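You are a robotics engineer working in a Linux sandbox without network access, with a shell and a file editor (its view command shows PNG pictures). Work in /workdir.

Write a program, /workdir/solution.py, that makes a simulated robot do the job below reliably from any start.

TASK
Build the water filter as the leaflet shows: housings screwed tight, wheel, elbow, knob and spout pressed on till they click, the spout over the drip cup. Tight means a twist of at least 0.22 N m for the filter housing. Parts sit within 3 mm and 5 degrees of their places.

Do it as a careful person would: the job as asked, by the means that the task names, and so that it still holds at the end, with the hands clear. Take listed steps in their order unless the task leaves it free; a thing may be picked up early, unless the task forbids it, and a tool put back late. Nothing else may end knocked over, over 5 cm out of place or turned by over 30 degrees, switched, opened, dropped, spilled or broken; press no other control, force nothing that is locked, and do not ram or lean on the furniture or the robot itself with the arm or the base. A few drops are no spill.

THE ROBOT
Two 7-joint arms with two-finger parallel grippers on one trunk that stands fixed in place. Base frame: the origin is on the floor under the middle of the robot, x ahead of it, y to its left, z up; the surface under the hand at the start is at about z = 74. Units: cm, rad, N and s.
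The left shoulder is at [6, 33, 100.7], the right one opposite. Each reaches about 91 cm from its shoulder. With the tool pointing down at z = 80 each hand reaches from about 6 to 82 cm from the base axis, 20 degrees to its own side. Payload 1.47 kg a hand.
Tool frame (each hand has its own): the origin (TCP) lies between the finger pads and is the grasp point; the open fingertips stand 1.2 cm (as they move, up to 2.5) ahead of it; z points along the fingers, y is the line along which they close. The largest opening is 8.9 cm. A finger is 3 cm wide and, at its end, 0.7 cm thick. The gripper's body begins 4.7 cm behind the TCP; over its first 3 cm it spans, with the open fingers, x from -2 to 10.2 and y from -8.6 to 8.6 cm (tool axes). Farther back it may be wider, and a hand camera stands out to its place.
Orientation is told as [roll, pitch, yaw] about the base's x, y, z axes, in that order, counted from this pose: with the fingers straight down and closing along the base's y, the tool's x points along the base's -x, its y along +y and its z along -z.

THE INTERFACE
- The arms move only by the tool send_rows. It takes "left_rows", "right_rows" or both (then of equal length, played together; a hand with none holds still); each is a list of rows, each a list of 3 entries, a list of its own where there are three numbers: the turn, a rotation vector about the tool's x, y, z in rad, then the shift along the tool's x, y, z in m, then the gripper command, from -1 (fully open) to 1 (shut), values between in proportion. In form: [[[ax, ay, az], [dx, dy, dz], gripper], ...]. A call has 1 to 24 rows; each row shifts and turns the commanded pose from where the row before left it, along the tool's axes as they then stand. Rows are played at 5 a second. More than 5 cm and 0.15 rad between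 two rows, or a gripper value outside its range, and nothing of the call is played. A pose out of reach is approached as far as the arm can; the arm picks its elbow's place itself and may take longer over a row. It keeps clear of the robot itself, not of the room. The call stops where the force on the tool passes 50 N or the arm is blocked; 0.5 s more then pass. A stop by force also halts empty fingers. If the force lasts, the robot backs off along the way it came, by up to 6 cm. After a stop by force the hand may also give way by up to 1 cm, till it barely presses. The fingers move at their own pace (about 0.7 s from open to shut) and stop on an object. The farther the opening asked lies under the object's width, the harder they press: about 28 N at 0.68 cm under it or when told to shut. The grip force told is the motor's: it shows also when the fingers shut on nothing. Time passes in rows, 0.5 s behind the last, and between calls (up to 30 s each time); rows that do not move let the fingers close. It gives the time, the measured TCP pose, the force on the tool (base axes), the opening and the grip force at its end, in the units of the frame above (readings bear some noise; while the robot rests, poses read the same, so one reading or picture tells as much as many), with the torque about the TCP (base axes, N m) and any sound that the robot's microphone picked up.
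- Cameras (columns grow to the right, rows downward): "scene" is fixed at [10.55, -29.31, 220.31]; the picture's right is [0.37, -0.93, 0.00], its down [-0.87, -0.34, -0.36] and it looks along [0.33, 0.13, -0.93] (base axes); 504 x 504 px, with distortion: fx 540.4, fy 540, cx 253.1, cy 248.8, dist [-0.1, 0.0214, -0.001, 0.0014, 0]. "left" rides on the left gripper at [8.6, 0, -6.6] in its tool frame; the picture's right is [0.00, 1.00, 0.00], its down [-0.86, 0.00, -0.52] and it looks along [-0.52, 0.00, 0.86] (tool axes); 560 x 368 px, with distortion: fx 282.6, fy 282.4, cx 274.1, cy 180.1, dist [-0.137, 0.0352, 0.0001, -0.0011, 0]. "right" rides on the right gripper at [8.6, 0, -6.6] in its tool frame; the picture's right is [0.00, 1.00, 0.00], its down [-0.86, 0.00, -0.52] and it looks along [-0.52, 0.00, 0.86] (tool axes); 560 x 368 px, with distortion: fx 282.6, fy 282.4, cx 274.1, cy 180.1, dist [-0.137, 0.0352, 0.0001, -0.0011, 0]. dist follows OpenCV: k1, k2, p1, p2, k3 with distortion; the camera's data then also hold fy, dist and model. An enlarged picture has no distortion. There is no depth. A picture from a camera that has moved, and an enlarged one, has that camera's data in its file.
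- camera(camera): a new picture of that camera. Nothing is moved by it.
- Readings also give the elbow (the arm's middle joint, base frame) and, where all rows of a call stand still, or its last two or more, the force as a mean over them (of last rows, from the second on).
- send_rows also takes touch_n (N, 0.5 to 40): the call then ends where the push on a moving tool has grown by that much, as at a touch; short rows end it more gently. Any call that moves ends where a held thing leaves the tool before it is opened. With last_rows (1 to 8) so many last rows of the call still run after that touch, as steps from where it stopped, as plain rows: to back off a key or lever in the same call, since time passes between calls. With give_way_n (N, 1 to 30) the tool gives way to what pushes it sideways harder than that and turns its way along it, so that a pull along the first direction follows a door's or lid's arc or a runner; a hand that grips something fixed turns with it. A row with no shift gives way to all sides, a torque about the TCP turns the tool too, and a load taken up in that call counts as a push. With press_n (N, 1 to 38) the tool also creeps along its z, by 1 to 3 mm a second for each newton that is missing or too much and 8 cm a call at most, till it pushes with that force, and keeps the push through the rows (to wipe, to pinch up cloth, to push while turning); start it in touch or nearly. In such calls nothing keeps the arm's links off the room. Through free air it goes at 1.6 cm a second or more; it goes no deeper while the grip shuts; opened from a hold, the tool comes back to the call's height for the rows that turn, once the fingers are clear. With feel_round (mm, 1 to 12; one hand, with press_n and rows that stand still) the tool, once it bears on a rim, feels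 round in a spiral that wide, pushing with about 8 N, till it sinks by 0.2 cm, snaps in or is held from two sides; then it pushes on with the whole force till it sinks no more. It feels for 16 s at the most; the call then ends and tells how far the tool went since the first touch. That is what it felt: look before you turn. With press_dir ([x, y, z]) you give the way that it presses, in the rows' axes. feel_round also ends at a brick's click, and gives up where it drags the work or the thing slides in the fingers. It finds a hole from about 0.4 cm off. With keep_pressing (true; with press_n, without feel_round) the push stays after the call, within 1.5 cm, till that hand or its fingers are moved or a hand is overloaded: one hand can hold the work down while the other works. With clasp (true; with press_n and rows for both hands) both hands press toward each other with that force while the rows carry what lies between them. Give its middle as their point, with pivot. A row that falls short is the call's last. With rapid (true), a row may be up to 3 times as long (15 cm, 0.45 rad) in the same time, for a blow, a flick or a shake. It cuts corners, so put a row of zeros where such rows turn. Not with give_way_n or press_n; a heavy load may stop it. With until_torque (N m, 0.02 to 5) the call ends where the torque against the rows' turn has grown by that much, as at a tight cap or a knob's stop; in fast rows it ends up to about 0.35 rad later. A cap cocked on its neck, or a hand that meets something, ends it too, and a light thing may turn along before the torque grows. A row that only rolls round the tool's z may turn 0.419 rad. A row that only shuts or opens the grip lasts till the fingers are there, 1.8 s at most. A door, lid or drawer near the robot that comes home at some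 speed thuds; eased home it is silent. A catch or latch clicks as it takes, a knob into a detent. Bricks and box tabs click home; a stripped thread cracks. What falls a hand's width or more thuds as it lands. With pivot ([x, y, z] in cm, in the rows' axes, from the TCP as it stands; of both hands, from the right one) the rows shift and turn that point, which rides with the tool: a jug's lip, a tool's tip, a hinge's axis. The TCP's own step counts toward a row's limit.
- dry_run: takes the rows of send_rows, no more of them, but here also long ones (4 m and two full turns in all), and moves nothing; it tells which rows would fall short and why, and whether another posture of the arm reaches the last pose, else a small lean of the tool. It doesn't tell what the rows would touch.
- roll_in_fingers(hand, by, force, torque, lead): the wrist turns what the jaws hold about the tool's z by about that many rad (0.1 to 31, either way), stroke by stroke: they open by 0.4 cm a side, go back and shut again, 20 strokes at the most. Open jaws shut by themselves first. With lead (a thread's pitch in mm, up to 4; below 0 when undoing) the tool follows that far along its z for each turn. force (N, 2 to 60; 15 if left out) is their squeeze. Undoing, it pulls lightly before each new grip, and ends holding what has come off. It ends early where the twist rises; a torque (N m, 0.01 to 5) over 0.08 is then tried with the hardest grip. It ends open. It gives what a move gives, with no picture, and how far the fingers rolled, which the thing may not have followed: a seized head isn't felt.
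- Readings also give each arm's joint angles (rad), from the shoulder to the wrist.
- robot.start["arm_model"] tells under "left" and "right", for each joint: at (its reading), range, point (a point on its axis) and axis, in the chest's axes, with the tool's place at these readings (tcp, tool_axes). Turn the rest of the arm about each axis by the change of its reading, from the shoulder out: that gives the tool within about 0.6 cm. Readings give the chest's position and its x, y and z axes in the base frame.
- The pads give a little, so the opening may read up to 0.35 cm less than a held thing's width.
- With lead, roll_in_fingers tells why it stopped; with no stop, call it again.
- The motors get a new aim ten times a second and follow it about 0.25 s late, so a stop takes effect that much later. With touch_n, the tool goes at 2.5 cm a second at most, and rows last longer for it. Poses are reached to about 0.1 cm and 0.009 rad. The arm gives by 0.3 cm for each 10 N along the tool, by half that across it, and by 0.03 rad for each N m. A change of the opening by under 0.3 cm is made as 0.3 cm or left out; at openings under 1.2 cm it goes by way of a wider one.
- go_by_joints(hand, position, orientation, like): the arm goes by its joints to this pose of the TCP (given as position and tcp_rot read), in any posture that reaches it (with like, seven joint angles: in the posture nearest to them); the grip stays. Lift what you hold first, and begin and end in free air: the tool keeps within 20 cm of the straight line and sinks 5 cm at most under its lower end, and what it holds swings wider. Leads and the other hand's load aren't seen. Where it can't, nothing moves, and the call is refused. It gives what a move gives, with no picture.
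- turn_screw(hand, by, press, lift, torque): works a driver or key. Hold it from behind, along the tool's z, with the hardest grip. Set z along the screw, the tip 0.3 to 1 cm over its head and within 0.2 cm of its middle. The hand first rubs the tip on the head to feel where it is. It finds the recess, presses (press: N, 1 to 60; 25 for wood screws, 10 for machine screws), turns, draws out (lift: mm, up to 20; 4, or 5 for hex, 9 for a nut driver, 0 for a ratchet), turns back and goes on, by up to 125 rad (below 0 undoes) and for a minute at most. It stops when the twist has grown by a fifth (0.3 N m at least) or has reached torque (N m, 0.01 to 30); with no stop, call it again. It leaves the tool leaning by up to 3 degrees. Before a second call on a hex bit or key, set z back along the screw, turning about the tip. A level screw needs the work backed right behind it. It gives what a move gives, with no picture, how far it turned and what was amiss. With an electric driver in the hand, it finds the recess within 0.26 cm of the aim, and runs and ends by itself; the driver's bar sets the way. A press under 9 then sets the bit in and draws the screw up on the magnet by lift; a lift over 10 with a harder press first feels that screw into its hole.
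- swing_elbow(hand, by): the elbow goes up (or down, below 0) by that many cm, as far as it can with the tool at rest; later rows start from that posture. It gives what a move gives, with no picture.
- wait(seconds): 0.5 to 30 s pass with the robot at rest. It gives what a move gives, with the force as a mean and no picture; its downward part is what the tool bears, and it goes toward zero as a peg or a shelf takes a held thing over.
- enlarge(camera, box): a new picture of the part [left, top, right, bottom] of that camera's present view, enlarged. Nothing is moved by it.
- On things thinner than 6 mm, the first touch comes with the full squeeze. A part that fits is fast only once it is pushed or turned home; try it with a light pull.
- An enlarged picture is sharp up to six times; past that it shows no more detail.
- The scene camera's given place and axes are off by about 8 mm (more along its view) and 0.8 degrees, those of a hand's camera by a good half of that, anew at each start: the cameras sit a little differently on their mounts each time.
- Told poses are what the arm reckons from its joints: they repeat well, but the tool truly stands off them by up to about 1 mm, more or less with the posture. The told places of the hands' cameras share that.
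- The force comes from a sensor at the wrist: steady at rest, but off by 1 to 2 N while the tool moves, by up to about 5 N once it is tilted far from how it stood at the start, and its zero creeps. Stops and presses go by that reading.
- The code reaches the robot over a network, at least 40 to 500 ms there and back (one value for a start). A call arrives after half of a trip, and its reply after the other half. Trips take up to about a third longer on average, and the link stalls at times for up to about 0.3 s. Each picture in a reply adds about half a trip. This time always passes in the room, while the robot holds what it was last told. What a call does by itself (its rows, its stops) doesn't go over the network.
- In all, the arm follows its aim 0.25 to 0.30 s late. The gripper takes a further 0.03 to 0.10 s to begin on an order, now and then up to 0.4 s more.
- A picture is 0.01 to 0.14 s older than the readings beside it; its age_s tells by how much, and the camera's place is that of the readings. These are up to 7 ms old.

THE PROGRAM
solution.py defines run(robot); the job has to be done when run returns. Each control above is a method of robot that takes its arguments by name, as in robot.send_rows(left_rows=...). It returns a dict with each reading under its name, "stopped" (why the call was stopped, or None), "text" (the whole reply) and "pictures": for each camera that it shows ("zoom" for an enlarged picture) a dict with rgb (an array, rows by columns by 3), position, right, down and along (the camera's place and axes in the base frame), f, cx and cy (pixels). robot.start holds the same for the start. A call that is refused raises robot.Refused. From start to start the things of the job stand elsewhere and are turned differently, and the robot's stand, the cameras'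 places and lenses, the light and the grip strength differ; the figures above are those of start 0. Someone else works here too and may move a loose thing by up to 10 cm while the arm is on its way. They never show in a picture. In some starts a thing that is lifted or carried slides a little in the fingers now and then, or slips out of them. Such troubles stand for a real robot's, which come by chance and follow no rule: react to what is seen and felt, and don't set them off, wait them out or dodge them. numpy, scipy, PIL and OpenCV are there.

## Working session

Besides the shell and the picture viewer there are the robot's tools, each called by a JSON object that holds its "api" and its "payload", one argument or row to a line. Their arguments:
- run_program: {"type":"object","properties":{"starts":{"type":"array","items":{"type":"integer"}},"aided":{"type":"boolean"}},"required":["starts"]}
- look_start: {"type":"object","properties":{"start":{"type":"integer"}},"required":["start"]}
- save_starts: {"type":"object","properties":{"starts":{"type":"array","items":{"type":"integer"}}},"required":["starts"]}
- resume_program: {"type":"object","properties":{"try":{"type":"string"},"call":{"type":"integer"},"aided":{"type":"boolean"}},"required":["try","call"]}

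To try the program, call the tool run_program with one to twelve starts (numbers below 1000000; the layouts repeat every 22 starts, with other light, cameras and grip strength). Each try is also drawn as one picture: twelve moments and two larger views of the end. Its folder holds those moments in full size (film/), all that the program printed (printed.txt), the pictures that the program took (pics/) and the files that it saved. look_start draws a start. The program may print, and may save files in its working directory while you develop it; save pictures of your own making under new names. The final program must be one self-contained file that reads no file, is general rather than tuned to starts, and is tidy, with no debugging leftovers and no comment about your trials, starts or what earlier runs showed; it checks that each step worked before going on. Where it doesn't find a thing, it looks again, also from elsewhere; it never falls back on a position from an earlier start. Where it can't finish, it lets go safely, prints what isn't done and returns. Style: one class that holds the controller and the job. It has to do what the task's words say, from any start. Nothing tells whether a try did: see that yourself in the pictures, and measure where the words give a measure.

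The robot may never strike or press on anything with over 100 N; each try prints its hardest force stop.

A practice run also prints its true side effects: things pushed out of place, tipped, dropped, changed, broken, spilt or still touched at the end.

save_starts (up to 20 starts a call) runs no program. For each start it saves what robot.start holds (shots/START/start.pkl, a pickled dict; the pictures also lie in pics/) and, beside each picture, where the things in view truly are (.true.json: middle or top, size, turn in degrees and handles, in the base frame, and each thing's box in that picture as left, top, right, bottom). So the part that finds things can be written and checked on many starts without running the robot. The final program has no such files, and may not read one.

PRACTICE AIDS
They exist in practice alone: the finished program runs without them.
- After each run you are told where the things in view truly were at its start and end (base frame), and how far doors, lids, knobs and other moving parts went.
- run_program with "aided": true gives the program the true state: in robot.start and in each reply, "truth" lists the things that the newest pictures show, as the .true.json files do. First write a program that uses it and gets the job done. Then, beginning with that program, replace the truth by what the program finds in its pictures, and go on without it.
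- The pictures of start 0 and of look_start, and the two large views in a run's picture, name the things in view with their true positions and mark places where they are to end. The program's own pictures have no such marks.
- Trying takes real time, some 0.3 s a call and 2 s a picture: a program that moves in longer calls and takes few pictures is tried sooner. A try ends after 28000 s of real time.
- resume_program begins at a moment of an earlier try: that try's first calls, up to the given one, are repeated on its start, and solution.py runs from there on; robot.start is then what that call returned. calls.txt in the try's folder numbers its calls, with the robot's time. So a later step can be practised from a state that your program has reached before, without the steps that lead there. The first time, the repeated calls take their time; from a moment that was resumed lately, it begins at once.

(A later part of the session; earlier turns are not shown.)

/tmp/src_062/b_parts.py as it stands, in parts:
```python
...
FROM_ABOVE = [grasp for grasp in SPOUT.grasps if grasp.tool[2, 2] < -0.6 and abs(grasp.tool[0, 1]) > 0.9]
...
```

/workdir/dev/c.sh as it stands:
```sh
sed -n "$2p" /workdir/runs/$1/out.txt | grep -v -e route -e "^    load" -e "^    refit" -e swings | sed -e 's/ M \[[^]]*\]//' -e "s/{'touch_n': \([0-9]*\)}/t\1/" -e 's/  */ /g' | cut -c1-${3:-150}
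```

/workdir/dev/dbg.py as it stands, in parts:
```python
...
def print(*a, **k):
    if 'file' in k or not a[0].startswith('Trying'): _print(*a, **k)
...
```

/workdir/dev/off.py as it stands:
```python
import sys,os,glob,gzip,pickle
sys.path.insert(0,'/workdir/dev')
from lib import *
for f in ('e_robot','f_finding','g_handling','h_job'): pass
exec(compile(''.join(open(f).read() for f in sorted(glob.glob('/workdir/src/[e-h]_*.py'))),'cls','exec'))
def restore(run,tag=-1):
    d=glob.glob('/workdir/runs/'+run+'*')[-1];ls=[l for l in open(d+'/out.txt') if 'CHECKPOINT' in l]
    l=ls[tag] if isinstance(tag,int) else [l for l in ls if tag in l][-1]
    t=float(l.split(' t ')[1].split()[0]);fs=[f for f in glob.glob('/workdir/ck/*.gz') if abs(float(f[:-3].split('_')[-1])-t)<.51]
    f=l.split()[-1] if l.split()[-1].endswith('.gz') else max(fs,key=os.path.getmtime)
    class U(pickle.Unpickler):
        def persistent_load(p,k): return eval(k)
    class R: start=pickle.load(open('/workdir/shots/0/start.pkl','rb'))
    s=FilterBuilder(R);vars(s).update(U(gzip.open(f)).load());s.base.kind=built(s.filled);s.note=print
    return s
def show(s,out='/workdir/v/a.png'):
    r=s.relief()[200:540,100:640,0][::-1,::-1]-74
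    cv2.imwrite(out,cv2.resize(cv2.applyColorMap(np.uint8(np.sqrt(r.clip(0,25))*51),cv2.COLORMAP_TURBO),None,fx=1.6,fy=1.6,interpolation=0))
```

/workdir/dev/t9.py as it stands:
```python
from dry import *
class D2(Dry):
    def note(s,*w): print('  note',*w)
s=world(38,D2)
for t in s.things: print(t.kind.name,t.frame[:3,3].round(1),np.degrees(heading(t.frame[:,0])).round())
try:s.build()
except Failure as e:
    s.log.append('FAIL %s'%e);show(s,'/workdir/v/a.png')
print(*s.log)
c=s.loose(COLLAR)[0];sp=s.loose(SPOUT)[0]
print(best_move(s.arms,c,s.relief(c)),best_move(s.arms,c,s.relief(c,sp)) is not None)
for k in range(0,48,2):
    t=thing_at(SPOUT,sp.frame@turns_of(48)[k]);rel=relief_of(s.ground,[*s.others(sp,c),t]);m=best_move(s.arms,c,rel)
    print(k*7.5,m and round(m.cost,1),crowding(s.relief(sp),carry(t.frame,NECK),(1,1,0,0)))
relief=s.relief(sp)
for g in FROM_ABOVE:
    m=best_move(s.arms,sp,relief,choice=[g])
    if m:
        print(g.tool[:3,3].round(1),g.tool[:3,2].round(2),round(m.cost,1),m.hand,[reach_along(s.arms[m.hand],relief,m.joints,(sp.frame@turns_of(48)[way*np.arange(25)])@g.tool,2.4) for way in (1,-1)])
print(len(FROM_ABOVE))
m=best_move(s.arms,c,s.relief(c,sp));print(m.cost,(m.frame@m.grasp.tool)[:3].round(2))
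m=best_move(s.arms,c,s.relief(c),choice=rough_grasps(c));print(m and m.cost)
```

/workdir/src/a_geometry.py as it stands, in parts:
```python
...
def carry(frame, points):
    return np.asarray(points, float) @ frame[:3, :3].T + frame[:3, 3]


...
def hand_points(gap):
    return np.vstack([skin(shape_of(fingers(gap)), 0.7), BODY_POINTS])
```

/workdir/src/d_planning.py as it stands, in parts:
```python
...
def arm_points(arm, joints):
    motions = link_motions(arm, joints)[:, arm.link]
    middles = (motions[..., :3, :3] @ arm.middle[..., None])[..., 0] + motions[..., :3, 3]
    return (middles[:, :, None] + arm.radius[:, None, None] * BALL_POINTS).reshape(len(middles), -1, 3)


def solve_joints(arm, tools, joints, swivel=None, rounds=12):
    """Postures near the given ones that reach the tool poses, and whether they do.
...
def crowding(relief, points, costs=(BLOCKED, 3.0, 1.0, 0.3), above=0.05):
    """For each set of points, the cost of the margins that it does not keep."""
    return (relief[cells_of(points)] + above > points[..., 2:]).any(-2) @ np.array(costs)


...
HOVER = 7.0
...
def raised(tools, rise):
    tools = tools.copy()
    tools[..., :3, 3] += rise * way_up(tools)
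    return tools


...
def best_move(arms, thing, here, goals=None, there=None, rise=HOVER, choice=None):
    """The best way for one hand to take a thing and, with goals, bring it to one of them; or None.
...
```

```bash
cd /workdir; sed -n 1,215p src/b_parts.py
```

```text
# ---------------------------------------------------------------- the kit

COLOURS = {  # brightness, warmth and greenness beside the table's wood: means, then spreads
    "wood": ((-0.1, 0.03, 0.0), (0.7, 0.17, 0.06)), "white": ((0.4, -0.5, -0.04), (0.35, 0.18, 0.06)),
    "grey": ((-0.3, -0.6, -0.05), (0.35, 0.15, 0.06)), "black": ((-0.75, -0.53, -0.06), (0.45, 0.18, 0.06)),
    "glass": ((0.05, -0.72, -0.03), (0.3, 0.18, 0.06)), "chrome": ((0.1, -0.48, -0.04), (0.7, 0.22, 0.07)),
    "blue": ((-0.4, -1.42, -0.1), (0.5, 0.35, 0.12)), "red": ((-0.25, 0.4, -0.36), (0.5, 0.3, 0.14)),
    "orange": ((-0.25, 0.48, -0.1), (0.5, 0.2, 0.07)), "yellow": ((0.0, 0.65, 0.3), (0.5, 0.35, 0.14)),
    "green": ((-0.5, -0.8, 0.45), (0.5, 0.35, 0.2))}
UPRIGHT, SIDE, OTHER_SIDE, OVER = (0, 0, 0), (0, 90, 0), (0, -90, 0), (0, 180, 0)


def hold(width, span, floors, spins=(0.0,), at=(0, 0, 0), turned=(0, 0, 0), cost=0.0, is_firm=True):
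    """A line that the jaws can close on: its width, its span, and the floors the fingers may reach down to.

    A part can be pressed home only by a firm hold.
    """
    return SimpleNamespace(width=width, span=span, floors=floors, spins=spins, cost=cost, is_firm=is_firm,
                           frame=pose(at, turn(np.radians(turned))))


def clears(shape, tool, gap):
    """Whether the hand, at this pose in a shape's frame, stays off the shape."""
    return distance_to(hand_shape(gap), carry(inverse(tool), shape.skin[:500])).min() > 0


def grasps_of(shape, holds, leans=range(-90, 91, 15), setbacks=(0, 0.75, 1.5)):
    """The tool poses in which a shape can be gripped, the best first."""
    grasps = []
    for hold, lean, back in product(holds, np.radians(leans), setbacks):
        side, tip, axes = 1 if lean >= 0 else -1, fingertip(hold.width), turn(Y * lean) @ FINGERS_DOWN
        for (rank, floor), spin in product(enumerate(hold.floors), hold.spins):
            corner = np.array([side * (1.55 * np.cos(2 * lean) + back), 0, floor])
            tool = pose(corner - axes @ [-1.55 * side, 0, tip], axes)
            x, _, z = carry(inverse(tool), np.outer(np.linspace(*hold.span, 20), Z)).T
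            covered = np.mean((np.abs(x) < 1.3) & (z < tip) & (z > tip - 4.3))
            tool = hold.frame @ yawed((0, 0, 0), spin) @ tool
            if covered > 0.45 and clears(shape, tool, hold.width + 0.3):
                cost = hold.cost + 0.5 * rank + 1.5 * abs(lean) + 0.3 * (side < 0) + 0.5 * back + 2 * (1 - covered)
                grasps.append(SimpleNamespace(tool=tool, width=hold.width, cost=cost, is_firm=hold.is_firm, is_rough=False))
    return sorted(grasps, key=lambda grasp: grasp.cost)


def shun(kind, failed):
    """Makes a grasp that went wrong, and those like it, a later choice."""
    for grasp in kind.grasps:
        grasp.cost += 2 * (grasp.width == failed.width and np.abs(grasp.tool - failed.tool)[:3, :3].max() < 0.4)
    kind.grasps.sort(key=lambda grasp: grasp.cost)


def straight_grasps(kind):
    return [grasp for grasp in kind.grasps if grasp.tool[2, 2] < -0.999]


def rough_grasps(thing):
    """Grasps across a thing's outline as it lies, from any side; it may turn as the jaws close."""
    points, holds = carry(thing.frame, thing.kind.shape.skin), []
    low, top = points[:, 2].min(), points[:, 2].max()
    floor = max(low + 0.2, (low + top) / 2 - 0.6)
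    for spin, offset in product(np.arange(12) * np.pi / 12, (0, -0.7, 0.7)):
        x, y, _ = (points @ turn(Z * spin)).T
        if np.ptp(y) < WIDEST - 1.2:
            middle = turn(Z * spin) @ (x.mean() + offset, (y.min() + y.max()) / 2, 0)
            holds.append(hold(round(np.ptp(y), 1), (floor, min(top, floor + 2)), (floor,), (spin, spin + np.pi), middle,
                              cost=np.ptp(y) + 2 * abs(offset)))
            holds[-1].frame = inverse(thing.frame) @ holds[-1].frame
    grasps = grasps_of(thing.kind.shape, holds, (0, 15, 30, -30, 45), [0])
    return [SimpleNamespace(**{**vars(grasp), "is_rough": True}) for grasp in grasps]


def kind(name, holds=(), symmetry=24, rests=(UPRIGHT,), tumbles=(), raised=(), reversible=False, **solids):
    """A kind of thing, with its solids by colour.

    rests are the turns that it may be laid out in on the table, tumbles those that it may fall into,
    raised the heights at which it may stand on a holder, twins the moves after which it looks the same.
    """
    shape = shape_of([solid for group in solids.values() for solid in group])
    coats = [skin(shape_of(group), 0.2) for group in solids.values()]
    tints = np.repeat([list(COLOURS).index(colour) for colour in solids], [len(coat) for coat in coats])
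    order = np.random.default_rng(0).permutation(len(tints))
    shape.skin, shape.tints = np.vstack(coats)[order], tints[order]
    rests, tumbles = ([pose(-Z * (shape.skin @ tilt[2]).min() * (tilt[2, 2] < 1), tilt) for tilt in map(turn, np.radians(turns))]
                      for turns in (rests, tumbles))
    flips = [np.eye(4), pose(Z * shape.skin[:, 2].max(), turn(Y * np.pi))][:1 + reversible]
    return SimpleNamespace(name=name, solids=solids, shape=shape, middle=shape.skin.mean(0), symmetry=symmetry,
                           rests=rests, tumbles=tumbles, raised=[pose(Z * height) for height in raised],
                           grasps=grasps_of(shape, holds), twins=np.vstack([flip @ turns_of(symmetry) for flip in flips]))


def astride(width):
    """A kind of thing whose grasps set the lower edges of the fingertips down beside it, this far apart."""
    spot = kind("spot to press round", symmetry=2, grey=[tube(0, 0.1, 0.1)])
    for lean in np.radians((0, 15, -15, 30, -30, 50)):
        axes = turn(Y * lean) @ FINGERS_DOWN
        tool = pose(-axes @ (-1.55 * np.sign(lean), 0, fingertip(width)), axes)
        spot.grasps.append(SimpleNamespace(tool=tool, width=width, cost=4 * abs(lean)))
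    return spot


def bend(middle, radius, first, last, thickness):
    """A pipe's bend in the y-z plane, as short tubes."""
    angles = np.linspace(first, last, 5)
    knots = middle + radius * np.c_[0 * angles, np.cos(angles), np.sin(angles)]
    return [tube(0, np.linalg.norm(b - a), thickness, at=a, along=b - a, has_rims=False) for a, b in zip(knots, knots[1:])]


STAGES = [np.array([x, 0.6, 0]) for x in (-10.83, -2.53, 5.77)]
INLET, OUTLET = np.array([-16.22, 0.6, 0]), np.array([13.59, 2.0, 0])
VALVE, HOLDER = np.array([16.02, -2.79, 0]), np.array([13.59, -8.4, 0])

BASE = kind("base", symmetry=1,
            white=[box((-18.02, -4.75, 0.45), (18.02, 4.75, 2.52)), box((-17.7, -4.44, 2.5), (17.7, 4.44, 2.8), has_rims=False),
                   tube(2.8, 4.7, 1.09, 0.6, OUTLET), tube(2.8, 4.32, 0.99, 0.48, INLET),
                   tube(0.3, 1.4, 3.43, 2.96, HOLDER), tube(0.3, 0.7, 2.96, at=HOLDER, has_rims=False),
                   *(tube(2.8, 4.29, 2.24, 1.93, at) for at in STAGES)],
            blue=[tube(2.8, 4.57, 0.61, at=at) for at in STAGES],
            chrome=[tube(2.8, 3.2, 0.86, at=VALVE), tube(3.2, 4.23, 0.4, at=VALVE)])
RING = kind("sealing ring", [hold(0.98, (0.08, 0.5), (0.08,), (0, np.pi), Y * 2.26)], raised=[1.2], reversible=True,
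            red=[tube(0, 0.4, 2.78, 2.32)])
SEDIMENT, CARBON, MINERAL = (
    kind(f"{name} cartridge", [hold(3.56, (4.4, 7), (4.4,)), hold(3.56, (2.4, 5), (2.4,), cost=1.0)], rests=[UPRIGHT, SIDE],
         reversible=True, **{colour: [tube(0, 6.87, 1.78, 0.64)]})
    for name, colour in (("sediment", "white"), ("carbon", "black"), ("mineral", "orange")))
CAP = kind("cartridge cap", [hold(1.38, (1.25, 2.15), (1.25,)), hold(4.32, (0.25, 1), (0.25,), cost=1.0),
                             hold(4.32, (-0.75, 0), (-0.75, -1.2), turned=OVER, cost=2.0)], tumbles=[(0, 144, 0)],
           blue=[*hollow(0, 0.98, 2.16, 1.88, 0.68), tube(0.98, 2.12, 0.68)])
HOUSING = kind("filter housing", [hold(5.5, (7.1, 9.25), (7.1,)), hold(5.38, (3.6, 6.2), (3.6,), cost=1.0),
                                  hold(5.38, (-3.4, -0.8), (-3.4,), turned=OVER, cost=2.0)], rests=[UPRIGHT, SIDE],
               glass=[tube(0, 6.97, 2.69)], white=[tube(6.97, 9.3, 2.75), tube(9.3, 10.72, 0.59)])
BAR = kind("top bar", [hold(2.56, (1.2, 2.75), (1.2,), np.arange(6) * np.pi / 6)], symmetry=2, tumbles=[(90, 0, 0)],
           blue=[tube(0, 2.72, 1.3, 0.64), *(solid for side in (-1, 1) for solid in (
               tube(0, 1.12, 1.3, 0.64, X * side * 8.3), box((side * 4.15 - 3.1, -0.79, 0.1), (side * 4.15 + 3.1, 0.79, 1.04))))])
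KNOB = kind("knob", [hold(2.34, (0.5, 2.0), (0.5,)), hold(2.34, (-1.5, 0), (-1.5,), turned=OVER, cost=2.0)],
            rests=[UPRIGHT, SIDE], tumbles=[OVER], green=hollow(0, 1.98, 1.17, 0.4, 1.3))
WHEEL = kind("wheel", [hold(3.2, (1.1, 2.1), (1.1, 0.5)), hold(3.2, (-2.05, -1.05), (-2.05, -2.7), turned=OVER, cost=2.0),
                       hold(2.15, (-0.5, 0.5), (-0.7,), at=Z * 1.07, turned=(90, 0, 0), cost=2.5)],
             rests=[UPRIGHT, SIDE, OVER], raised=[1.4], yellow=[tube(0, 1.0, 0.59), tube(1.0, 2.11, 1.61)])
ELBOW = kind("elbow", [hold(1.8, (1.6, 3.5), (1.6,), (np.pi / 2, -np.pi / 2)),
                       hold(3.3, (2.0, 3.35), (1.6, 1.0, 0.4), (0, np.pi), Y * 0.74, cost=0.5),
                       *(hold(3.3, (-0.6, 0.6), (-0.75,), (0, np.pi), (0, 0.74, 2.67), side, 1.5) for side in (SIDE, OTHER_SIDE)),
                       *(hold(3.55, (-0.45, 0.45), (-0.75,), (np.pi / 2, -np.pi / 2), Z * 1.78, side, 2.5) for side in (SIDE, OTHER_SIDE)),
                       *(hold(width, (-0.35, 0.35), (-0.75,), (spin, spin + np.pi), at, side, 3.0) for side in (SIDE, OTHER_SIDE)
                         for width, spin, at in ((1.0, 0, Z * 0.35), (1.46, np.pi / 2, (0, 1.9, 2.67))))],
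             symmetry=1, rests=[SIDE, OTHER_SIDE], raised=[1.13],
             grey=[tube(0, 1.27, 0.5), tube(1.27, 3.55, 0.9),
                   tube(0.6, 2.05, 0.63, at=Z * 2.67, along=Y, has_rims=False),
                   tube(2.05, 2.39, 0.73, at=Z * 2.67, along=Y, has_rims=False)])
COLLAR = kind("spout collar", [hold(3.54, (0.25, 1.3), (0.25,)), hold(3.54, (-1.3, 0), (-1.3,), turned=OVER, cost=2.0)],
              tumbles=[(0, 111, 0), OVER], chrome=[tube(0, 1.3, 1.75, 1.13), tube(1.3, 1.92, 1.42, 1.13)])
CUP = kind("drip cup", [hold(5.82, (0.9, 2.15), (0.9,)), hold(5.82, (-1.6, 0), (-1.6,), turned=OVER, cost=2.0)],
           tumbles=[SIDE, OVER], grey=hollow(2.13, 0, 2.91, 2.6, 1.83))
GRID = kind("drip grid", [hold(5.1, (1.7, 2.55), (1.9, 0.5)), hold(5.1, (-2, 0), (-2,), turned=OVER, cost=2.0)],
            tumbles=[SIDE, OVER], chrome=hollow(0, 2.5, 2.54, 2.3, 2.3))
SPOUT = kind("spout", [hold(1.2, (7.6, 10.6), (7.5,), [-np.pi / 2]), hold(1.2, (7.6, 10.6), (7.5,), [np.pi / 2], cost=5.0),
                       *(hold(1.2, (12.4, 13.6), (11.5,), (np.pi / 2, -np.pi / 2), Y * y, cost=2.0, is_firm=False) for y in (-4.5, -6.5)),
                       hold(1.2, (5, 7.5), (5,), (0, np.pi), cost=6.0, is_firm=False),
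                       *(hold(1.2, (-0.3, 0.4), (-0.45,), (spin, spin + np.pi), at, side, 9.0, False) for side in (SIDE, OTHER_SIDE)
                         for spin, at in ((np.pi / 2, (0, -5.2, 13)), (0, (0, -10.5, 9.4)), (0, Z * 9)))],
             symmetry=1, rests=[SIDE, OTHER_SIDE], raised=[0.6],
             chrome=[tube(0, 1.8, 0.6), tube(1.8, 2.3, 1.3), tube(2.3, 2.55, 1.06), tube(2.55, 10, 0.6, has_rims=False),
                     *bend(np.array([0, -3, 10]), 3, 0, np.pi / 2, 0.6),
                     tube(3, 7.5, 0.6, at=Z * 13, along=-Y, has_rims=False),
                     *bend(np.array([0, -7.5, 10]), 3, np.pi / 2, np.pi, 0.6),
                     tube(8.4, 10, 0.6, at=Y * -10.5, has_rims=False)])
NECK = SPOUT.shape.skin[SPOUT.shape.skin[:, 2] > 2.6]
FROM_ABOVE = [grasp for grasp in SPOUT.grasps if grasp.tool[2, 2] < -0.6 and abs(grasp.tool[0, 1]) > 0.9]
STAND = kind("spout's stand", symmetry=1, wood=[box((-2.55, -17.8, 0), (2.55, 2.5, 2.4))],
             black=[tube(2.4, 2.41, 0.56, at=Y * -9.7), tube(2.4, 2.41, 0.66, at=Y * -15.2)])
NEXT_KIT = kind("kit next to the filter's", symmetry=1, wood=[box((-1.7, -4.9, 0), (6.6, 16, 2.4))],
                green=[tube(2.4, 7.7, 0.5, at=Y * y) for y in (0, 6, 12)],
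                chrome=[tube(2.4, top, radius, at=(4.7, y, 0), has_rims=False)
                        for top, radius in ((10, 1.3), (14.9, 0.7)) for y in (-3.1, 2.9, 8.9)],
                white=[box((12.6, -8.2, 0), (21.1, -3.8, 8.2)), box((12.5, 0.1, 0), (24.7, 16, 1.5))])
SEARCH_ORDER = [[BAR, RING, CAP, MINERAL, KNOB, WHEEL, HOUSING], [CUP, SEDIMENT, CARBON, GRID, COLLAR], [ELBOW, SPOUT]]


def thing_at(kind, frame, score=1.0, flat=True):
    """A thing as it is known: where it is, how sure that is, and whether it rests on the table or a holder."""
    return SimpleNamespace(kind=kind, frame=frame, score=score, flat=flat, is_examined=False)


def among(item, items):
    return any(item is other for other in items)


def seat(kind, at, height, depth, drop=0.0, clicks=False):
    """A part's place on the base, how deep it goes in there, and how far above it the fingers let go."""
    frame = pose(at + Z * height)
    return SimpleNamespace(kind=kind, frame=frame, frames=frame @ turns_of(kind.symmetry), depth=depth, drop=drop, clicks=clicks)


TIGHT = 0.3
SEATS = [*(seat(RING, at, 2.8, 0.2, drop=1.65) for at in STAGES),
         *(seat(kind, at, 2.8, 1.8) for kind, at in zip((SEDIMENT, CARBON, MINERAL), STAGES)),
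         *(seat(CAP, at, 9.0, 0.8) for at in STAGES),
         *(seat(HOUSING, at, 3.3, 7.5, drop=0.6) for at in STAGES),
         seat(BAR, STAGES[1], 12.68, 1.4), seat(KNOB, VALVE, 3.1, 1.2, clicks=True),
         seat(ELBOW, INLET, 3.05, 1.3, clicks=True), seat(WHEEL, STAGES[1], 14.45, 1.0, clicks=True),
         seat(COLLAR, OUTLET, 2.8, 1.95), seat(CUP, HOLDER, 0.77, 0.7), seat(GRID, HOLDER, 1.15, 1.8),
         seat(SPOUT, OUTLET, 2.9, 1.9, clicks=True)]


def built(seats):
    """The base with a part in each of these seats, as one kind of thing."""
    solids = dict(BASE.solids)
    for seat in seats:
        for colour, group in seat.kind.solids.items():
            solids[colour] = solids.get(colour, []) + [solid._replace(frame=seat.frame @ solid.frame) for solid in group]
    return kind("base", symmetry=1, **solids)


def last_seat(kind):
    return [seat for seat in SEATS if seat.kind is kind][-1]
```

```bash
cd /workdir; cat mk.sh dev/dry.sh; cat dev/dry.py; sh mk.sh dev/x0.py; cd dev; time python t9.py
```

```text
cat src/[a-h]_*.py dev/dbg.py $1 > solution.py; python -m py_compile solution.py
export OMP_NUM_THREADS=1; cd /workdir/dev; (timeout 570 python dry.py "${1:-range(22,32)}" > /tmp/w1 2>&1 & timeout 570 python dry.py "${2:-range(32,42)}" > /tmp/w2 2>&1; wait); cat /tmp/w1 /tmp/w2
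from off import *
def world(n,cls=FilterBuilder):
    class R: start=pickle.load(open('/workdir/shots/0/start.pkl','rb'))
    s=cls(R);d=pickle.load(open('/workdir/w/%d.pkl'%n,'rb'));s.ground,s.room=d['ground'],d['room']
    s.things=[thing_at([k for k in KINDS+[STAND,NEXT_KIT] if k.name==a][0],f,sc) for a,f,sc in d['things']];s.base=s.things[0];s.log=[]
    for t in s.loose(SPOUT):t.frame[2,3]=TABLE+.6
    return s
def lean(m):return np.degrees(angle_between(m.frame[:3,:3]@m.grasp.tool[:3,2],-Z))
class Dry(FilterBuilder):
    def take(s,m):
        s.m=m;s.load=m.thing;m.thing.frame=m.frame;s.log.append('%s%s%s%.0f/%.0f'%('ROUGH'*m.grasp.is_rough+'WEAK'*(not m.grasp.is_firm),m.thing.kind.name.split()[-1][:4],m.hand[0].upper(),m.cost,lean(m)))
    def look_again(s,*a):pass
    def examine(s,f):s.things+=f;f[0].is_examined=True
    def inspect(s):return True
    def turn_in_place(s,m,turns):
        s.take(m);m.thing.frame=m.thing.frame@turns[-1];s.load=None;s.log[-1]+='TURN%.0f'%np.degrees(heading(turns[-1][:,0]))
    def lift(s,r):pass
    def set_down(s,goals,depth=0):
        s.load.frame=goals[np.abs(goals-s.m.goal).sum((1,2)).argmin()];s.log[-1]+='>(%.0f,%.0f,t%.0f)'%(*s.load.frame[:2,3],np.degrees(angle_between(s.load.frame[:3,2],Z)));s.load=None
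    def put_in(s,move):
        seat=move.seat
        s.take(move);s.load.frame=shifted(move.goal,-Z*(.25+seat.drop));s.fast+=[seat]*seat.clicks;s.load=None
        if move.cost<6 and seat.kind is not ELBOW and seat.kind is not SPOUT and lean(move)<35:s.log.pop()
    def screw_tight(s,h,q):
        s.fast.append(q)
        assert best_move(s.arms,h,s.relief(h),choice=straight_grasps(HOUSING))
    def picture(s,h):pass
    def refit(s,*a):return True
    def persist(s,step,*a):
        for i in range(10):
            if step(*a):return
        raise Failure('loop')
    def survey(s):pass
if __name__=='__main__':
  for n in eval(sys.argv[1]):
    s=world(n,Dry);t=time.time()
    try:s.build()
    except Failure as e:s.log.append('FAIL %s'%e);show(s,'/workdir/v/f%d.png'%n)
    print(n,'%.0fs'%(time.time()-t),[len(p.frames) for p in s.perches],*s.log,flush=True)
base [65.1 -3.6 74. ] -90.0
kit next to the filter's [54.7 49.8 74. ] 0.0
top bar [ 73.6 -10.6  74. ] 87.0
sealing ring [57.7 20.9 75.2] 0.0
sealing ring [56.  35.8 75.2] 0.0
sealing ring [56.8 28.4 75.2] 0.0
cartridge cap [ 45.6 -21.7  74. ] 0.0
cartridge cap [ 62.6 -37.6  74. ] 0.0
cartridge cap [ 81.4 -36.9  74. ] 0.0
mineral cartridge [66.7 24.1 74. ] 0.0
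knob [ 56.5 -31.5  74. ] 0.0
wheel [ 49.5 -28.5  74. ] 0.0
filter housing [73.7 33.3 76.8] 177.0
filter housing [81.5 35.2 76.8] -78.0
filter housing [31.3 14.9 76.8] 9.0
drip cup [ 54.9 -38.2  74. ] 0.0
sediment cartridge [46.8 25.8 74. ] 0.0
carbon cartridge [44.3  7.4 74. ] 0.0
drip grid [ 45.6 -47.1  74. ] 0.0
spout collar [ 88.4 -28.3  74. ] 0.0
spout [ 71.1 -41.6  74.6] -180.0
elbow [ 45.6 -36.3  74.9] 115.0
spout's stand [ 71.2 -41.7  74. ] -179.0
  note SURVEYED
  note STAGE top bar 0.9 [44.   -1.   74.25]
  note SEATED sealing ring
  note SEATED sealing ring
  note SEATED sealing ring
  note SEATED sediment cartridge
  note SEATED carbon cartridge
  note SEATED mineral cartridge
  note SEATED cartridge cap
  note SEATED cartridge cap
  note SEATED cartridge cap
  note SEATED filter housing
  note SEATED filter housing
  note SEATED filter housing
  note SEATED top bar
  note SEATED knob
  note STAGE elbow 13.3 [45.643  1.623 75.145]
  note SEATED elbow
  note SEATED wheel
  note PARK 34.0 10
barR1/0>(44,-1,t0) housL2/60 housL3/60 housL6/15 elboR3/0>(46,2,t90) elboR10/15 elboL2/15 WEAKspouR3/0TURN-68 FAIL no hand can get at the spout collar
None True
0.0 None 0
15.0 None 0
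30.0 None 0
45.0 None 0
60.0 None 0
75.0 None 0
90.0 None 0
105.0 None 0
120.0 None 0
135.0 None 0
150.0 None 0
165.0 None 0
180.0 None 0
195.0 None 0
210.0 None 2
225.0 None 2
240.0 None 2
255.0 None 2
270.0 16.2 2
285.0 15.9 2
300.0 15.9 0
315.0 15.9 0
330.0 None 0
345.0 None 0
[ 0.  -0.7 10. ] [ 0.  0. -1.] 9.5 right [0, 0]
[ 0.  -3.8 14. ] [ 0.  0. -1.] 7.9 right [0, 0]
[ 0.  -6.  14.3] [-0.   -0.26 -0.97] 7.7 right [0, 0]
[-0.  -6.  14.3] [ 0.   -0.26 -0.97] 8.0 right [0, 0]
[ 0.  -5.8 14.4] [-0.   -0.5  -0.87] 11.9 right [0, 0]
[-0.  -5.8 14.4] [ 0.   -0.5  -0.87] 12.2 right [0, 0]
84
9.795796326794896 [[  0.43   0.5    0.75  87.24]
 [  0.25  -0.87   0.43 -28.96]
 [  0.87   0.    -0.5   76.81]]
None
real	0m52.623s
user	1m7.729s
sys	0m0.060s
```

View /workdir/v/a.png

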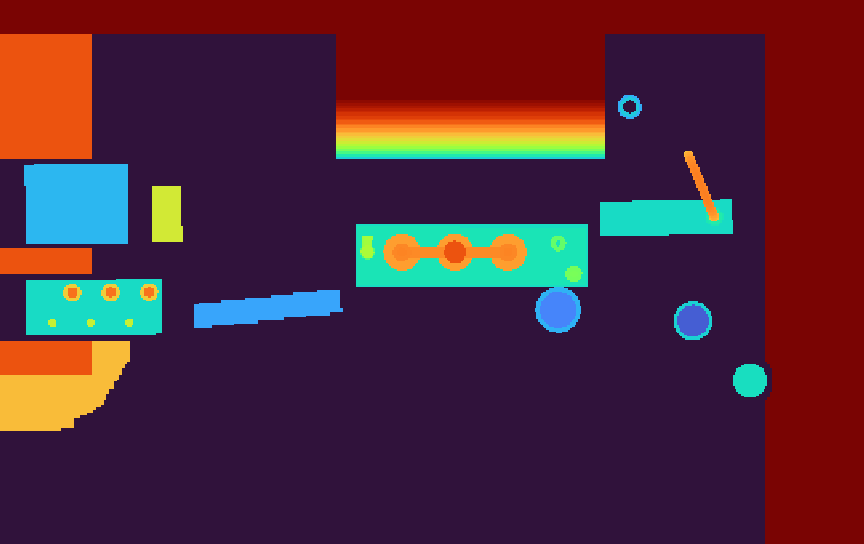

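```bash
cd /workdir/dev; cat >> t9.py <<'E'
for g in FROM_ABOVE:
    m=best_move(s.arms,sp,relief,choice=[g])
    if m:
        arm=s.arms[m.hand];tool=sp.frame@g.tool
        j,r=solve_joints(arm,np.array([tool,raised(tool,HOVER)]),m.joints,rounds=6)
        print(r,[crowding(relief,arm_points(arm,j),c,1.0) for c in np.eye(4)],[crowding(relief,carry(tool,hand_points(2.4)),c) for c in np.eye(4)],j[0].round(2))
E
python t9.py | tail -7
```

```text
None
[ True  True] [array([0., 0.]), array([0., 0.]), array([1., 1.]), array([1., 1.])] [np.float64(0.0), np.float64(0.0), np.float64(0.0), np.float64(1.0)] [ 0.23  0.88 -0.58  1.22  0.47  1.18  2.39]
[ True  True] [array([0., 0.]), array([0., 0.]), array([0., 1.]), array([1., 1.])] [np.float64(0.0), np.float64(0.0), np.float64(0.0), np.float64(0.0)] [ 0.18  0.98 -0.62  0.91  0.51  1.37 -0.7 ]
[ True  True] [array([0., 0.]), array([0., 0.]), array([0., 1.]), array([1., 1.])] [np.float64(0.0), np.float64(0.0), np.float64(0.0), np.float64(0.0)] [ 0.24  0.82 -0.57  1.24  0.65  1.01 -0.83]
[ True  True] [array([0., 0.]), array([0., 0.]), array([0., 1.]), array([1., 1.])] [np.float64(0.0), np.float64(0.0), np.float64(0.0), np.float64(0.0)] [ 0.24  0.83 -0.57  1.24  0.65  1.01  2.31]
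[ True  True] [array([0., 0.]), array([0., 0.]), array([1., 1.]), array([1., 1.])] [np.float64(0.0), np.float64(0.0), np.float64(0.0), np.float64(1.0)] [ 0.27  0.69 -0.53  1.54  0.95  0.71 -1.13]
[ True  True] [array([0., 0.]), array([0., 0.]), array([1., 1.]), array([1., 1.])] [np.float64(0.0), np.float64(0.0), np.float64(0.0), np.float64(1.0)] [ 0.27  0.69 -0.53  1.53  0.95  0.71  2.01]
```

```bash
cd /workdir; sh dev/c.sh 062_start104 1,400 150 | grep -n -i -E "ring|FAIL" | head -70; cat dev/dbg.py
```

```text
34: found sealing ring (56.8 28.3 75.2) up 1.0 s 0.84 (57.6 20.9 75.2) up 1.0 s 0.84 (56.0 35.5 75.2) up 1.0 s 0.82
92: TAKE sealing ring left cost 0.1 lean 0 w 0.98 [56.81 28.33 75.2 ]
103: FAILURE the sealing ring left the fingers
112: FALLEN sealing ring [65.95 8.94 78.04] tilt 25.0 0.81 flat False reach 14
114: found sealing ring
119: FALLEN sealing ring [65.98 8.95 78.09] tilt 24.0 0.86 flat False reach 3
132: height of ring 8.9/2.2/1.68/0.48
137: FAILURE the sealing ring is not where it should be
143: FALLEN sealing ring [65.91 8.92 78.12] tilt 24.0 0.87 flat False reach 3
173: height of ring 8.9/2.2/1.63/1.36
178: FAILURE the sealing ring is not where it should be
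184: FALLEN sealing ring [65.94 8.91 78.17] tilt 25.0 0.87 flat False reach 3
214: height of ring 8.9/2.2/1.62/0.07
219: FAILURE the sealing ring is not where it should be
225: FALLEN sealing ring [65.88 8.94 78.14] tilt 24.0 0.87 flat False reach 3


MAXFAIL = 7
_print = print
def print(*a, **k):
    if 'file' in k or not a[0].startswith('Trying'): _print(*a, **k)
import pickle, time, sys, json, traceback
np.set_printoptions(precision=2, suppress=True, linewidth=200)
class Dbg(FilterBuilder):
    def __init__(s, robot):
        s.out = open('out.txt', 'w', buffering=1); s.pics = []; s.n = 0; s.truth = []; s.t0 = time.time()
        s.resumed = robot.start['t'] > 1
        if s.resumed:
            old = pickle.load(open('/workdir/shots/0/start.pkl', 'rb'))
            class R:
                start = old
            super().__init__(R); s.robot, s.state = robot, robot.start
        else: super().__init__(robot)
        if s.resumed: s.restore()
        s.keep(robot.start)
    def checkpoint(s, tag):
        import os, copy
        os.makedirs('/workdir/ck', exist_ok=True)
        d = {k: v for k, v in vars(s).items() if k not in ('robot', 'state', 'out', 'pics', 't0', 'resumed', 'fails')}
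        class P(pickle.Pickler):
            def persistent_id(p, o):
                for k, v in globals().items():
                    if k.isupper() and v is o and isinstance(o, SimpleNamespace): return k
                if o is s.base.kind: return 'None'
                for i, v in enumerate(SEATS):
                    if v is o: return 'SEATS[%d]' % i
        import gzip
        with gzip.open('/workdir/ck/%s.gz' % s.key(), 'wb', 1) as f: P(f).dump(d)
        s.note('CHECKPOINT', tag, 'call', s.n, 't', s.state['t'], '/workdir/ck/%s.gz' % s.key())
    def key(s): return '_'.join('%.0f' % v for v in (*s.state['left_position'], *s.state['right_position'])) + '_%.0f' % s.state['t']
    def restore(s):
        import gzip, glob
        class U(pickle.Unpickler):
            def persistent_load(p, k): return eval(k)
        here = np.array(s.key().split('_'), float)
        f = min(glob.glob('/workdir/ck/*.gz'), key=lambda f: np.abs(np.array(f[12:-3].split('_'), float) - here).sum())
        vars(s).update(U(gzip.open(f)).load()); s.base.kind = built(s.filled); s.note('restored', f, s.key())
    def true_local(s, name, near):
        if not s.truth: return
        b = [t for t in s.truth if 'filter base' in t['name']][-1]
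        B = yawed((*b['centre'][:2], TABLE), np.radians(b['yaw'])) @ pose((0, 3.55, 0))
        for t in s.last_truth:
            if t['name'].endswith(name) and np.linalg.norm((carry(inverse(B), t['centre']) - near)[:2]) < 6: s.note('TRUE', carry(inverse(B), t['centre']), 'z', np.array(t['foot_top_z']) - 74, 'tilt', t['tilt'], 'yaw', (t['yaw'] - b['yaw']) % 360)
    def keep(s, r):
        if r.get('truth'): s.last_truth = r['truth']
        for t in r.get('truth') or []:
            s.truth = [o for o in s.truth if not (o['name'] == t['name'] and np.linalg.norm(np.subtract(o['centre'], t['centre'])) < 1)] + [t]
    def note(s, *w):
        if w[0] == 'SEATS' and (w[2] is None or w[2] > .4): return
        print('   ', *w, file=s.out)
        if w[0] == 'FALLEN': s.note('TRUE', *[(t['centre'], t['tilt']) for t in s.truth if w[1] in t['name']][-3:])
        if w[0] == 'PLACED': s.true_local(w[1], w[2])
        if w[0] in ('SEATED', 'SURVEYED'): s.send('right', [STILL]); s.checkpoint(w[-1])
        if w[0] == 'FAILURE':
            s.fails = getattr(s, 'fails', 0) + 1
            if s.fails > MAXFAIL: raise SystemError('enough')
    def call(s, control, **k):
        s.state.pop('truth', None)
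        try: super().call(control, **k); r = s.state
        except Refusal as e:
            print('REFUSED', control, e, file=s.out); raise
        s.n += 1; s.keep(r)
        h = k.get('hand') or k.get('camera') or ('left' if 'left_rows' in k else 'right')
        if control in ('camera', 'enlarge'):
            p = r['pictures'][h if control == 'camera' else 'zoom']
            q = dict(p); q['rgb'] = cv2.imencode('.png', p['rgb'])[1]
            s.pics.append(dict(n=s.n, cam=h, pic=q, tool=s.tool(h) if h != 'scene' else None, gap=s.gap(h) if h != 'scene' else None, truth=r.get('truth'),
                               lens=dict(vars(s.lenses[h])) if h != 'scene' else None, things=[(t.kind.name, t.frame.copy()) for t in s.things] + [(q.kind.name, s.base.frame @ q.frame) for q in s.filled]))
            print(s.n, 'pic', len(s.pics) - 1, h, file=s.out)
        else:
            o = {a: b for a, b in k.items() if not a.endswith('rows') and a not in ('hand', 'position', 'orientation', 'like', 'press_dir')}
            extra = [l for l in r['text'].split('\n') if l and not l.startswith(('t:', 'left_', 'right_', 'chest', 'truth', 'stops so far')) and 'joints allow' not in l]
            print(s.n, control[:4], h[0], o or '', 'p', np.array(r[h + '_position']), 'F', np.array(r[h + '_wrist_force']).round(1), 'M', np.array(r[h + '_moment']), 'g', r[h + '_finger_gap'], r[h + '_grip_force'], ' '.join(extra).replace('the force on the tool changed by as much as was asked','TOUCH').split('; the commanded pose')[0][:500], *[l for l in extra if l.startswith('heard')], file=s.out)
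        return r['stopped']
    def build(s):
        if not s.resumed: return super().build()
        if not s.filled: s.persist(s.fetch_early)
        if not s.open_seats(): s.persist(s.inspect)
        s.fill_seats()
    def look_again(s, point, suspect):
        super().look_again(point, suspect)
        for seat in SEATS:
            if s.lacking(seat.kind) and seat is last_seat(seat.kind): s.note('LACKING', seat.kind.name, [(t['centre'], t['tilt']) for t in s.truth if seat.kind.name in t['name']][-2:])
    def inspect(s):
        r = super().inspect()
        if s.truth and not s.open_seats(): s.true_end()
        return r
    def true_end(s):
        for name, spots in ():
            for at in spots:
                with suppress(Failure): s.look_at(carry(s.base.frame, at), 20)
                T = {t['name']: t for t in s.last_truth}
                if name in T and 'water filter base' in T:
                    b, t = T['water filter base'], T[name]
                    B = yawed((*b['centre'][:2], TABLE), np.radians(b['yaw'])) @ pose((0, 3.55, 0))
                    s.note('END', name, carry(inverse(B), t['centre']), 'z', np.array(t['foot_top_z']) - 74, 'tilt', t['tilt'], 'yaw', (t['yaw'] - b['yaw'] + 180) % 360 - 180)
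                    break
    def save(s):
        s.note('real %.0f s, cpu %.0f s, sim %.0f s' % (time.time() - s.t0, time.process_time(), s.state['t']))
        pickle.dump(dict(pics=s.pics, truth=s.truth), open('log.pkl', 'wb'))
def run(robot):
    s = Dbg(robot)
    try: main(s)
    except SystemError: s.note('ENOUGH')
    except Exception: traceback.print_exc(file=s.out); _print(traceback.format_exc()[-300:])
    finally: s.save()
def main(s): s.work()
```

```bash
cd /workdir; sh dev/c.sh 062_start104 92,150 210; grep -n "TRUE" runs/062_start104/out.txt | head -5; grep -n CHECKPOINT runs/062_start104/out.txt | head -3
```

```text
 SURVEYED
48 send r p [ 49.01 -29.77 89.28] F [ 0.7 -0.9 -0.3] g 8.88 0.1 
 CHECKPOINT SURVEYED call 48 t 103.4 /workdir/ck/31_36_102_49_-30_89_103.gz
 STAGE top bar 0.8 [44. -1. 74.25]
 TAKE top bar right cost 0.7 lean 0 w 2.56 [ 73.41 -10.56 74. ]
49 send r p [ 49.01 -29.77 89.28] F [ 0.7 -0.8 -0.1] g 5.0 0.0 
50 go_b r p [ 63.83 -14.91 88.53] F [ 0.8 -0.6 0. ] g 5.0 0.1 
51 go_b r p [ 73.45 -10.56 84.66] F [-0.1 -0.3 -0.4] g 5.0 0.1 
52 pic 20 right
53 send r t12 p [ 73.41 -10.62 81.17] F [-0.2 -0.2 0.1] g 5.0 0.1 
54 send r t6 p [ 73.41 -10.55 77.76] F [ 0.2 -0.1 -0.5] g 5.0 0.0 
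55 send r p [ 73.4 -10.54 77.71] F [-0.1 -0.2 -0.1] g 2.52 28.4 
56 send r t15 p [ 73.34 -10.56 84.75] F [ 0.1 0.2 -0.9] g 2.52 27.4 
57 go_b r p [58.35 2.58 87.09] F [ 0.1 -0.1 -0.5] g 2.52 28.3 
58 go_b r p [44.03 -1.01 86.95] F [ 0.7 0.5 -0.6] g 2.52 28.6 
59 go_b r p [44. -1.05 80.89] F [-0.1 -0.3 -0.4] g 2.52 27.8 
60 pic 21 right
61 send r t8 p [43.97 -1.08 78.65] F [ 0. 0. -0.4] g 2.52 27.9 
62 send r t5 p [44.01 -1.02 77.89] F [-0.3 0.1 0.3] g 2.52 27.9 stopped in row 8 (right hand): TOUCH
 height [0.03 0.08 0.09]
63 send r p [44.01 -1.02 77.89] F [-0.3 -0.1 -0.5] g 5.04 0.0 
64 send r t6 p [43.95 -1.06 84.89] F [-0.1 0.3 -0.4] g 5.04 0.1 
65 pic 22 right
 TAKE sealing ring left cost 0.1 lean 0 w 0.98 [56.81 28.33 75.2 ]
66 send l p [ 31.05 35.5 101.65] F [0.6 0.4 0.7] g 3.4 0.1 
67 go_b r p [ 31.01 -35.56 101.66] F [ 0. -0.4 -0.1] g 5.04 0.0 
68 go_b l p [54.72 28.87 84.76] F [0.5 0.2 0.7] g 3.4 0.0 
69 pic 23 left
70 send l t12 p [54.58 28.99 81.27] F [0.6 0. 0.7] g 3.4 0.0 
71 send l t6 p [54.56 28.96 77.81] F [0.4 0.1 1. ] g 3.4 0.1 
72 send l p [54.56 28.96 77.8 ] F [0.4 0.1 1.1] g 0.96 27.8 
73 send l t15 p [54.52 28.99 84.78] F [0.4 0.1 0.2] g 0.96 27.9 
74 go_b l p [67.87 7.29 84.02] F [0.6 0.1 0.6] g 0.44 25.5 
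75 pic 24 left
 FAILURE the sealing ring left the fingers
76 send l p [67.87 7.29 84.01] F [0.6 0.1 0.6] g 1.8 0.0 
77 send l t15 p [67.83 7.29 91.04] F [0.7 0.1 0.7] g 1.8 0.0 
178:    TRUE ([55.9, 35.9, 75.4], 0) ([65.9, 8.9, 78.1], 23) ([57.5, 20.9, 75.4], 0)
187:    TRUE ([55.9, 35.9, 75.4], 0) ([65.9, 8.9, 78.1], 23) ([57.5, 20.9, 75.4], 0)
217:    TRUE ([55.9, 35.9, 75.4], 0) ([65.9, 8.9, 78.1], 24) ([57.5, 20.9, 75.4], 0)
284:    TRUE ([55.9, 35.9, 75.4], 0) ([65.9, 8.9, 78.1], 24) ([57.5, 20.9, 75.4], 0)
351:    TRUE ([55.9, 35.9, 75.4], 0) ([65.8, 8.9, 78.1], 23) ([57.5, 20.9, 75.4], 0)
94:    CHECKPOINT SURVEYED call 48 t 103.4 /workdir/ck/31_36_102_49_-30_89_103.gz
584:    CHECKPOINT sealing ring call 301 t 673.9 /workdir/ck/66_8_90_31_-35_102_674.gz
693:    CHECKPOINT sealing ring call 350 t 779.1 /workdir/ck/64_-4_90_31_-35_102_779.gz
```

```bash
cd /workdir; sed -n 176,222p runs/062_start104/out.txt | cut -c1-200; sed -n 520,584p runs/062_start104/out.txt | grep -v -E "^[0-9]+ (pic|go_b)" | cut -c1-170
```

```text
    refit wheel [0.05 0.07 0.  ] 0.69
    FALLEN sealing ring [65.95  8.94 78.04] tilt 25.0 0.81 flat False reach 14
    TRUE ([55.9, 35.9, 75.4], 0) ([65.9, 8.9, 78.1], 23) ([57.5, 20.9, 75.4], 0)
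    found sealing ring
    route left 38
84 go_b l  p [61.03  8.96 90.15] F [ 1.1 -0.1  0. ] M [0.02 0.14 0.02] g 1.8 0.0 
85 pic 28 left
    route left 25
86 go_b l  p [59.34  7.79 89.22] F [ 0.9 -0.4  0.1] M [0.05 0.13 0.04] g 1.8 0.1 
87 pic 29 left
    FALLEN sealing ring [65.98  8.95 78.09] tilt 24.0 0.86 flat False reach 3
    TRUE ([55.9, 35.9, 75.4], 0) ([65.9, 8.9, 78.1], 23) ([57.5, 20.9, 75.4], 0)
88 send l  p [59.35  7.8  89.23] F [ 0.9 -0.4  0.1] M [0.05 0.12 0.04] g 8.88 0.0 
    route left 60
89 go_b l  p [65.56  7.27 87.19] F [0.6 0.1 0.7] M [-0.02  0.1   0.01] g 8.88 0.1 
90 pic 30 left
    refit base [-0.01  0.    0.  ] 0.71
91 send l {'touch_n': 8} p [65.48  7.44 80.98] F [0.6 0.2 0.3] M [-0.02  0.09  0.  ] g 8.88 0.1 
92 send l {'touch_n': 8} p [66.02  9.15 82.16] F [0.5 0.  0.6] M [0.   0.07 0.01] g 8.88 0.1 
93 send l  p [66.02  9.12 82.17] F [0.5 0.1 0.7] M [-0.01  0.07  0.  ] g 4.8 0.0 
94 send l {'touch_n': 2} p [66.02  9.15 81.69] F [0.4 0.1 0.9] M [-0.03  0.11  0.  ] g 4.8 0.0 stopped in row 8 (left hand): TOUCH
95 send l {'press_n': 4} p [65.89  8.45 81.35] F [1.1 0.4 3.5] M [-0.06  0.05  0.02] g 4.84 0.4 
96 send l {'press_n': 4} p [65.68  7.77 80.72] F [-0.9  0.9  3.8] M [-0.1   0.14 -0.04] g 4.8 0.4 
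97 send l {'press_n': 4} p [65.49  7.08 79.87] F [0.6 0.6 0.9] M [-0.07  0.08  0.01] g 4.8 0.7 
98 send l {'press_n': 4} p [65.51  7.06 79.57] F [1.2 2.2 1.8] M [ 0.04  0.01 -0.01] g 4.84 0.7 
    height of ring 8.9/2.2/1.68/0.48
99 send l {'touch_n': 20} p [65.48  6.95 86.51] F [0.5 0.1 0.8] M [-0.01  0.08  0.  ] g 4.8 0.0 
100 pic 31 left
    refit base [ 0.01 -0.03  0.  ] 0.69
    route left 32
101 go_b l  p [65.53  6.93 90.16] F [0.5 0.3 0.7] M [-0.05  0.07  0.01] g 4.8 0.1 
102 pic 32 left
    FAILURE the sealing ring is not where it should be
103 send l {'touch_n': 15} p [65.5   6.86 97.1 ] F [0.9 0.2 0.7] M [-0.03  0.13  0.  ] g 4.8 0.0 
    route left 16
104 go_b l  p [66.13  7.4  90.86] F [0.6 0.2 0.4] M [-0.03  0.09  0.01] g 4.8 0.1 
105 pic 33 left
    route left 31
106 go_b l  p [64.27  4.62 90.26] F [ 0.7 -0.1  0. ] M [0.01 0.1  0.03] g 4.8 0.1 
107 pic 34 left
    FALLEN sealing ring [65.91  8.92 78.12] tilt 24.0 0.87 flat False reach 3
    TRUE ([55.9, 35.9, 75.4], 0) ([65.9, 8.9, 78.1], 24) ([57.5, 20.9, 75.4], 0)
    route left 23
108 go_b l  p [62.1   3.42 98.34] F [ 1.   0.  -0.1] M [0.   0.13 0.05] g 4.8 0.2 
109 pic 35 left
    route left 36
110 go_b l  p [61.66 -4.57 95.26] F [ 1.  -0.3 -0.4] M [0.06 0.11 0.08] g 4.8 0.2 
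265 send l  p [ 30.96  35.54 101.65] F [ 0.1 -0.5  0.5] M [0.08 0.02 0.  ] g 2.6 0.0 
    ROUTE right 614
    route left 137
    refit sealing ring [ 0.01 -0.04  0.  ] 0.91
271 send l {'touch_n': 12} p [67.9  10.18 84.37] F [ 0.  -0.1  0.6] M [ 0.02  0.   -0.01] g 2.6 0.1 
272 send l {'touch_n': 6} p [67.89 10.16 80.89] F [ 0.2 -0.2  0.9] M [ 0.03  0.02 -0.01] g 2.6 0.1 
273 send l  p [67.88 10.18 80.88] F [ 0.  -0.2  0.8] M [ 0.01  0.02 -0.01] g 0.96 27.9 
274 send l {'touch_n': 15} p [67.91 10.12 87.87] F [ 0.1 -0.2  0.5] M [ 0.03  0.02 -0.01] g 0.96 28.0 
    route left 16
    load [-0.03 -0.01 -0.03] [0. 0. 0.] 0.68
    load [-0.01 -0.   -0.05] [0.01 0.02 0.  ] 0.66
    load [-0.08 -0.02  0.04] [0.02 0.   0.  ] 0.66
    refit base [-0.03 -0.05  0.  ] 0.67
    off [-0.01  0.   -2.98]
277 send l {'touch_n': 8} p [67.75  7.35 81.59] F [-0.2 -0.2  0.7] M [ 0.04 -0.03 -0.01] g 0.96 27.7 
    load [-0.03  0.02  0.02] [-0.    0.01 -0.  ] 0.7
    load [-0.04  0.    0.05] [ 0.    0.02 -0.  ] 0.73
    load [-0.1  -0.    0.11] [0.01 0.01 0.  ] 0.76
    refit base [ 0.02 -0.    0.  ] 0.76
    off [ 0.03  0.05 -0.48]
279 send l {'touch_n': 8} p [67.77  7.38 81.71] F [0.1 0.1 0.5] M [-0.01  0.01 -0.01] g 0.96 28.2 
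280 send l {'touch_n': 5} p [67.69  7.42 81.2 ] F [-0.1 -0.1  0.5] M [ 0.   -0.02 -0.01] g 0.96 28.2 
    height [-0.06 -0.01  0.06]
281 send l {'touch_n': 5} p [67.78  7.5  81.21] F [0.2 0.2 0.5] M [-0.03  0.02 -0.01] g 0.96 27.8 
282 send l {'touch_n': 5} p [67.72  7.41 81.21] F [0.3 0.1 0.5] M [-0.02  0.05 -0.01] g 0.96 28.0 
283 send l  p [67.73  7.42 81.21] F [0.4 0.1 0.6] M [-0.02  0.06  0.  ] g 1.48 0.1 
284 send l {'touch_n': 6} p [67.7   7.41 88.19] F [ 0.2 -0.2  0.2] M [ 0.03  0.03 -0.01] g 1.48 0.0 
    refit base [-0.01  0.03  0.  ] 0.82
    route left 32
    PLACED sealing ring [-10.76   0.57   3.59] tilt 16.4 yaw -117.2 0.94
    TRUE [-10.8    0.55   3.9 ] z [2.6 5.2] tilt 16 yaw 319.0
288 send l  p [63.71  3.97 89.57] F [ 0.4 -0.1  0. ] M [0.01 0.05 0.01] g 6.2 0.1 
    route left 22
    refit base [-0.   -0.02  0.  ] 0.75
291 send l {'touch_n': 8} p [65.49  7.33 81.82] F [ 0.  -0.1  0.5] M [ 0.01  0.   -0.01] g 6.2 0.0 
292 send l {'touch_n': 4} p [65.52  7.24 79.74] F [0.1 0.  0.9] M [0.04 0.06 0.  ] g 6.2 0.2 stopped in row 7 (left hand): TOUCH
293 send l {'touch_n': 8} p [65.46  7.61 82.01] F [ 0.2 -0.2  0.5] M [ 0.02  0.02 -0.01] g 6.2 0.1 
294 send l  p [65.45  7.6  82.03] F [0.2 0.  0.5] M [ 0.    0.03 -0.01] g 4.8 0.1 
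295 send l {'touch_n': 2} p [65.46  7.58 80.63] F [ 0.3 -0.4  0.5] M [ 0.06  0.05 -0.01] g 4.8 0.0 
296 send l {'press_n': 4} p [65.5   7.11 79.63] F [-1.   1.6  4.2] M [ 0.06  0.05 -0.01] g 4.8 1.1 
    height of ring 6.2/0.3/0.00/0.54
297 send l {'touch_n': 20} p [65.43  7.02 86.37] F [ 0.4 -0.1  0.4] M [ 0.02  0.05 -0.01] g 4.8 0.1 
    refit base [-0.    0.01  0.  ] 0.75
    route left 38
    PLACED sealing ring [-10.76   0.63   2.78] tilt 1.5 yaw -0.0 0.52
    TRUE [-10.7    0.55   3.  ] z [2.8 3.3] tilt 0 yaw 319.0
    SEATED sealing ring
301 send r  p [ 31.03 -35.47 101.62] F [-0.3 -0.1  0.2] M [ 0.03 -0.04  0.  ] g 5.04 0.1 
    CHECKPOINT sealing ring call 301 t 673.9 /workdir/ck/66_8_90_31_-35_102_674.gz
```

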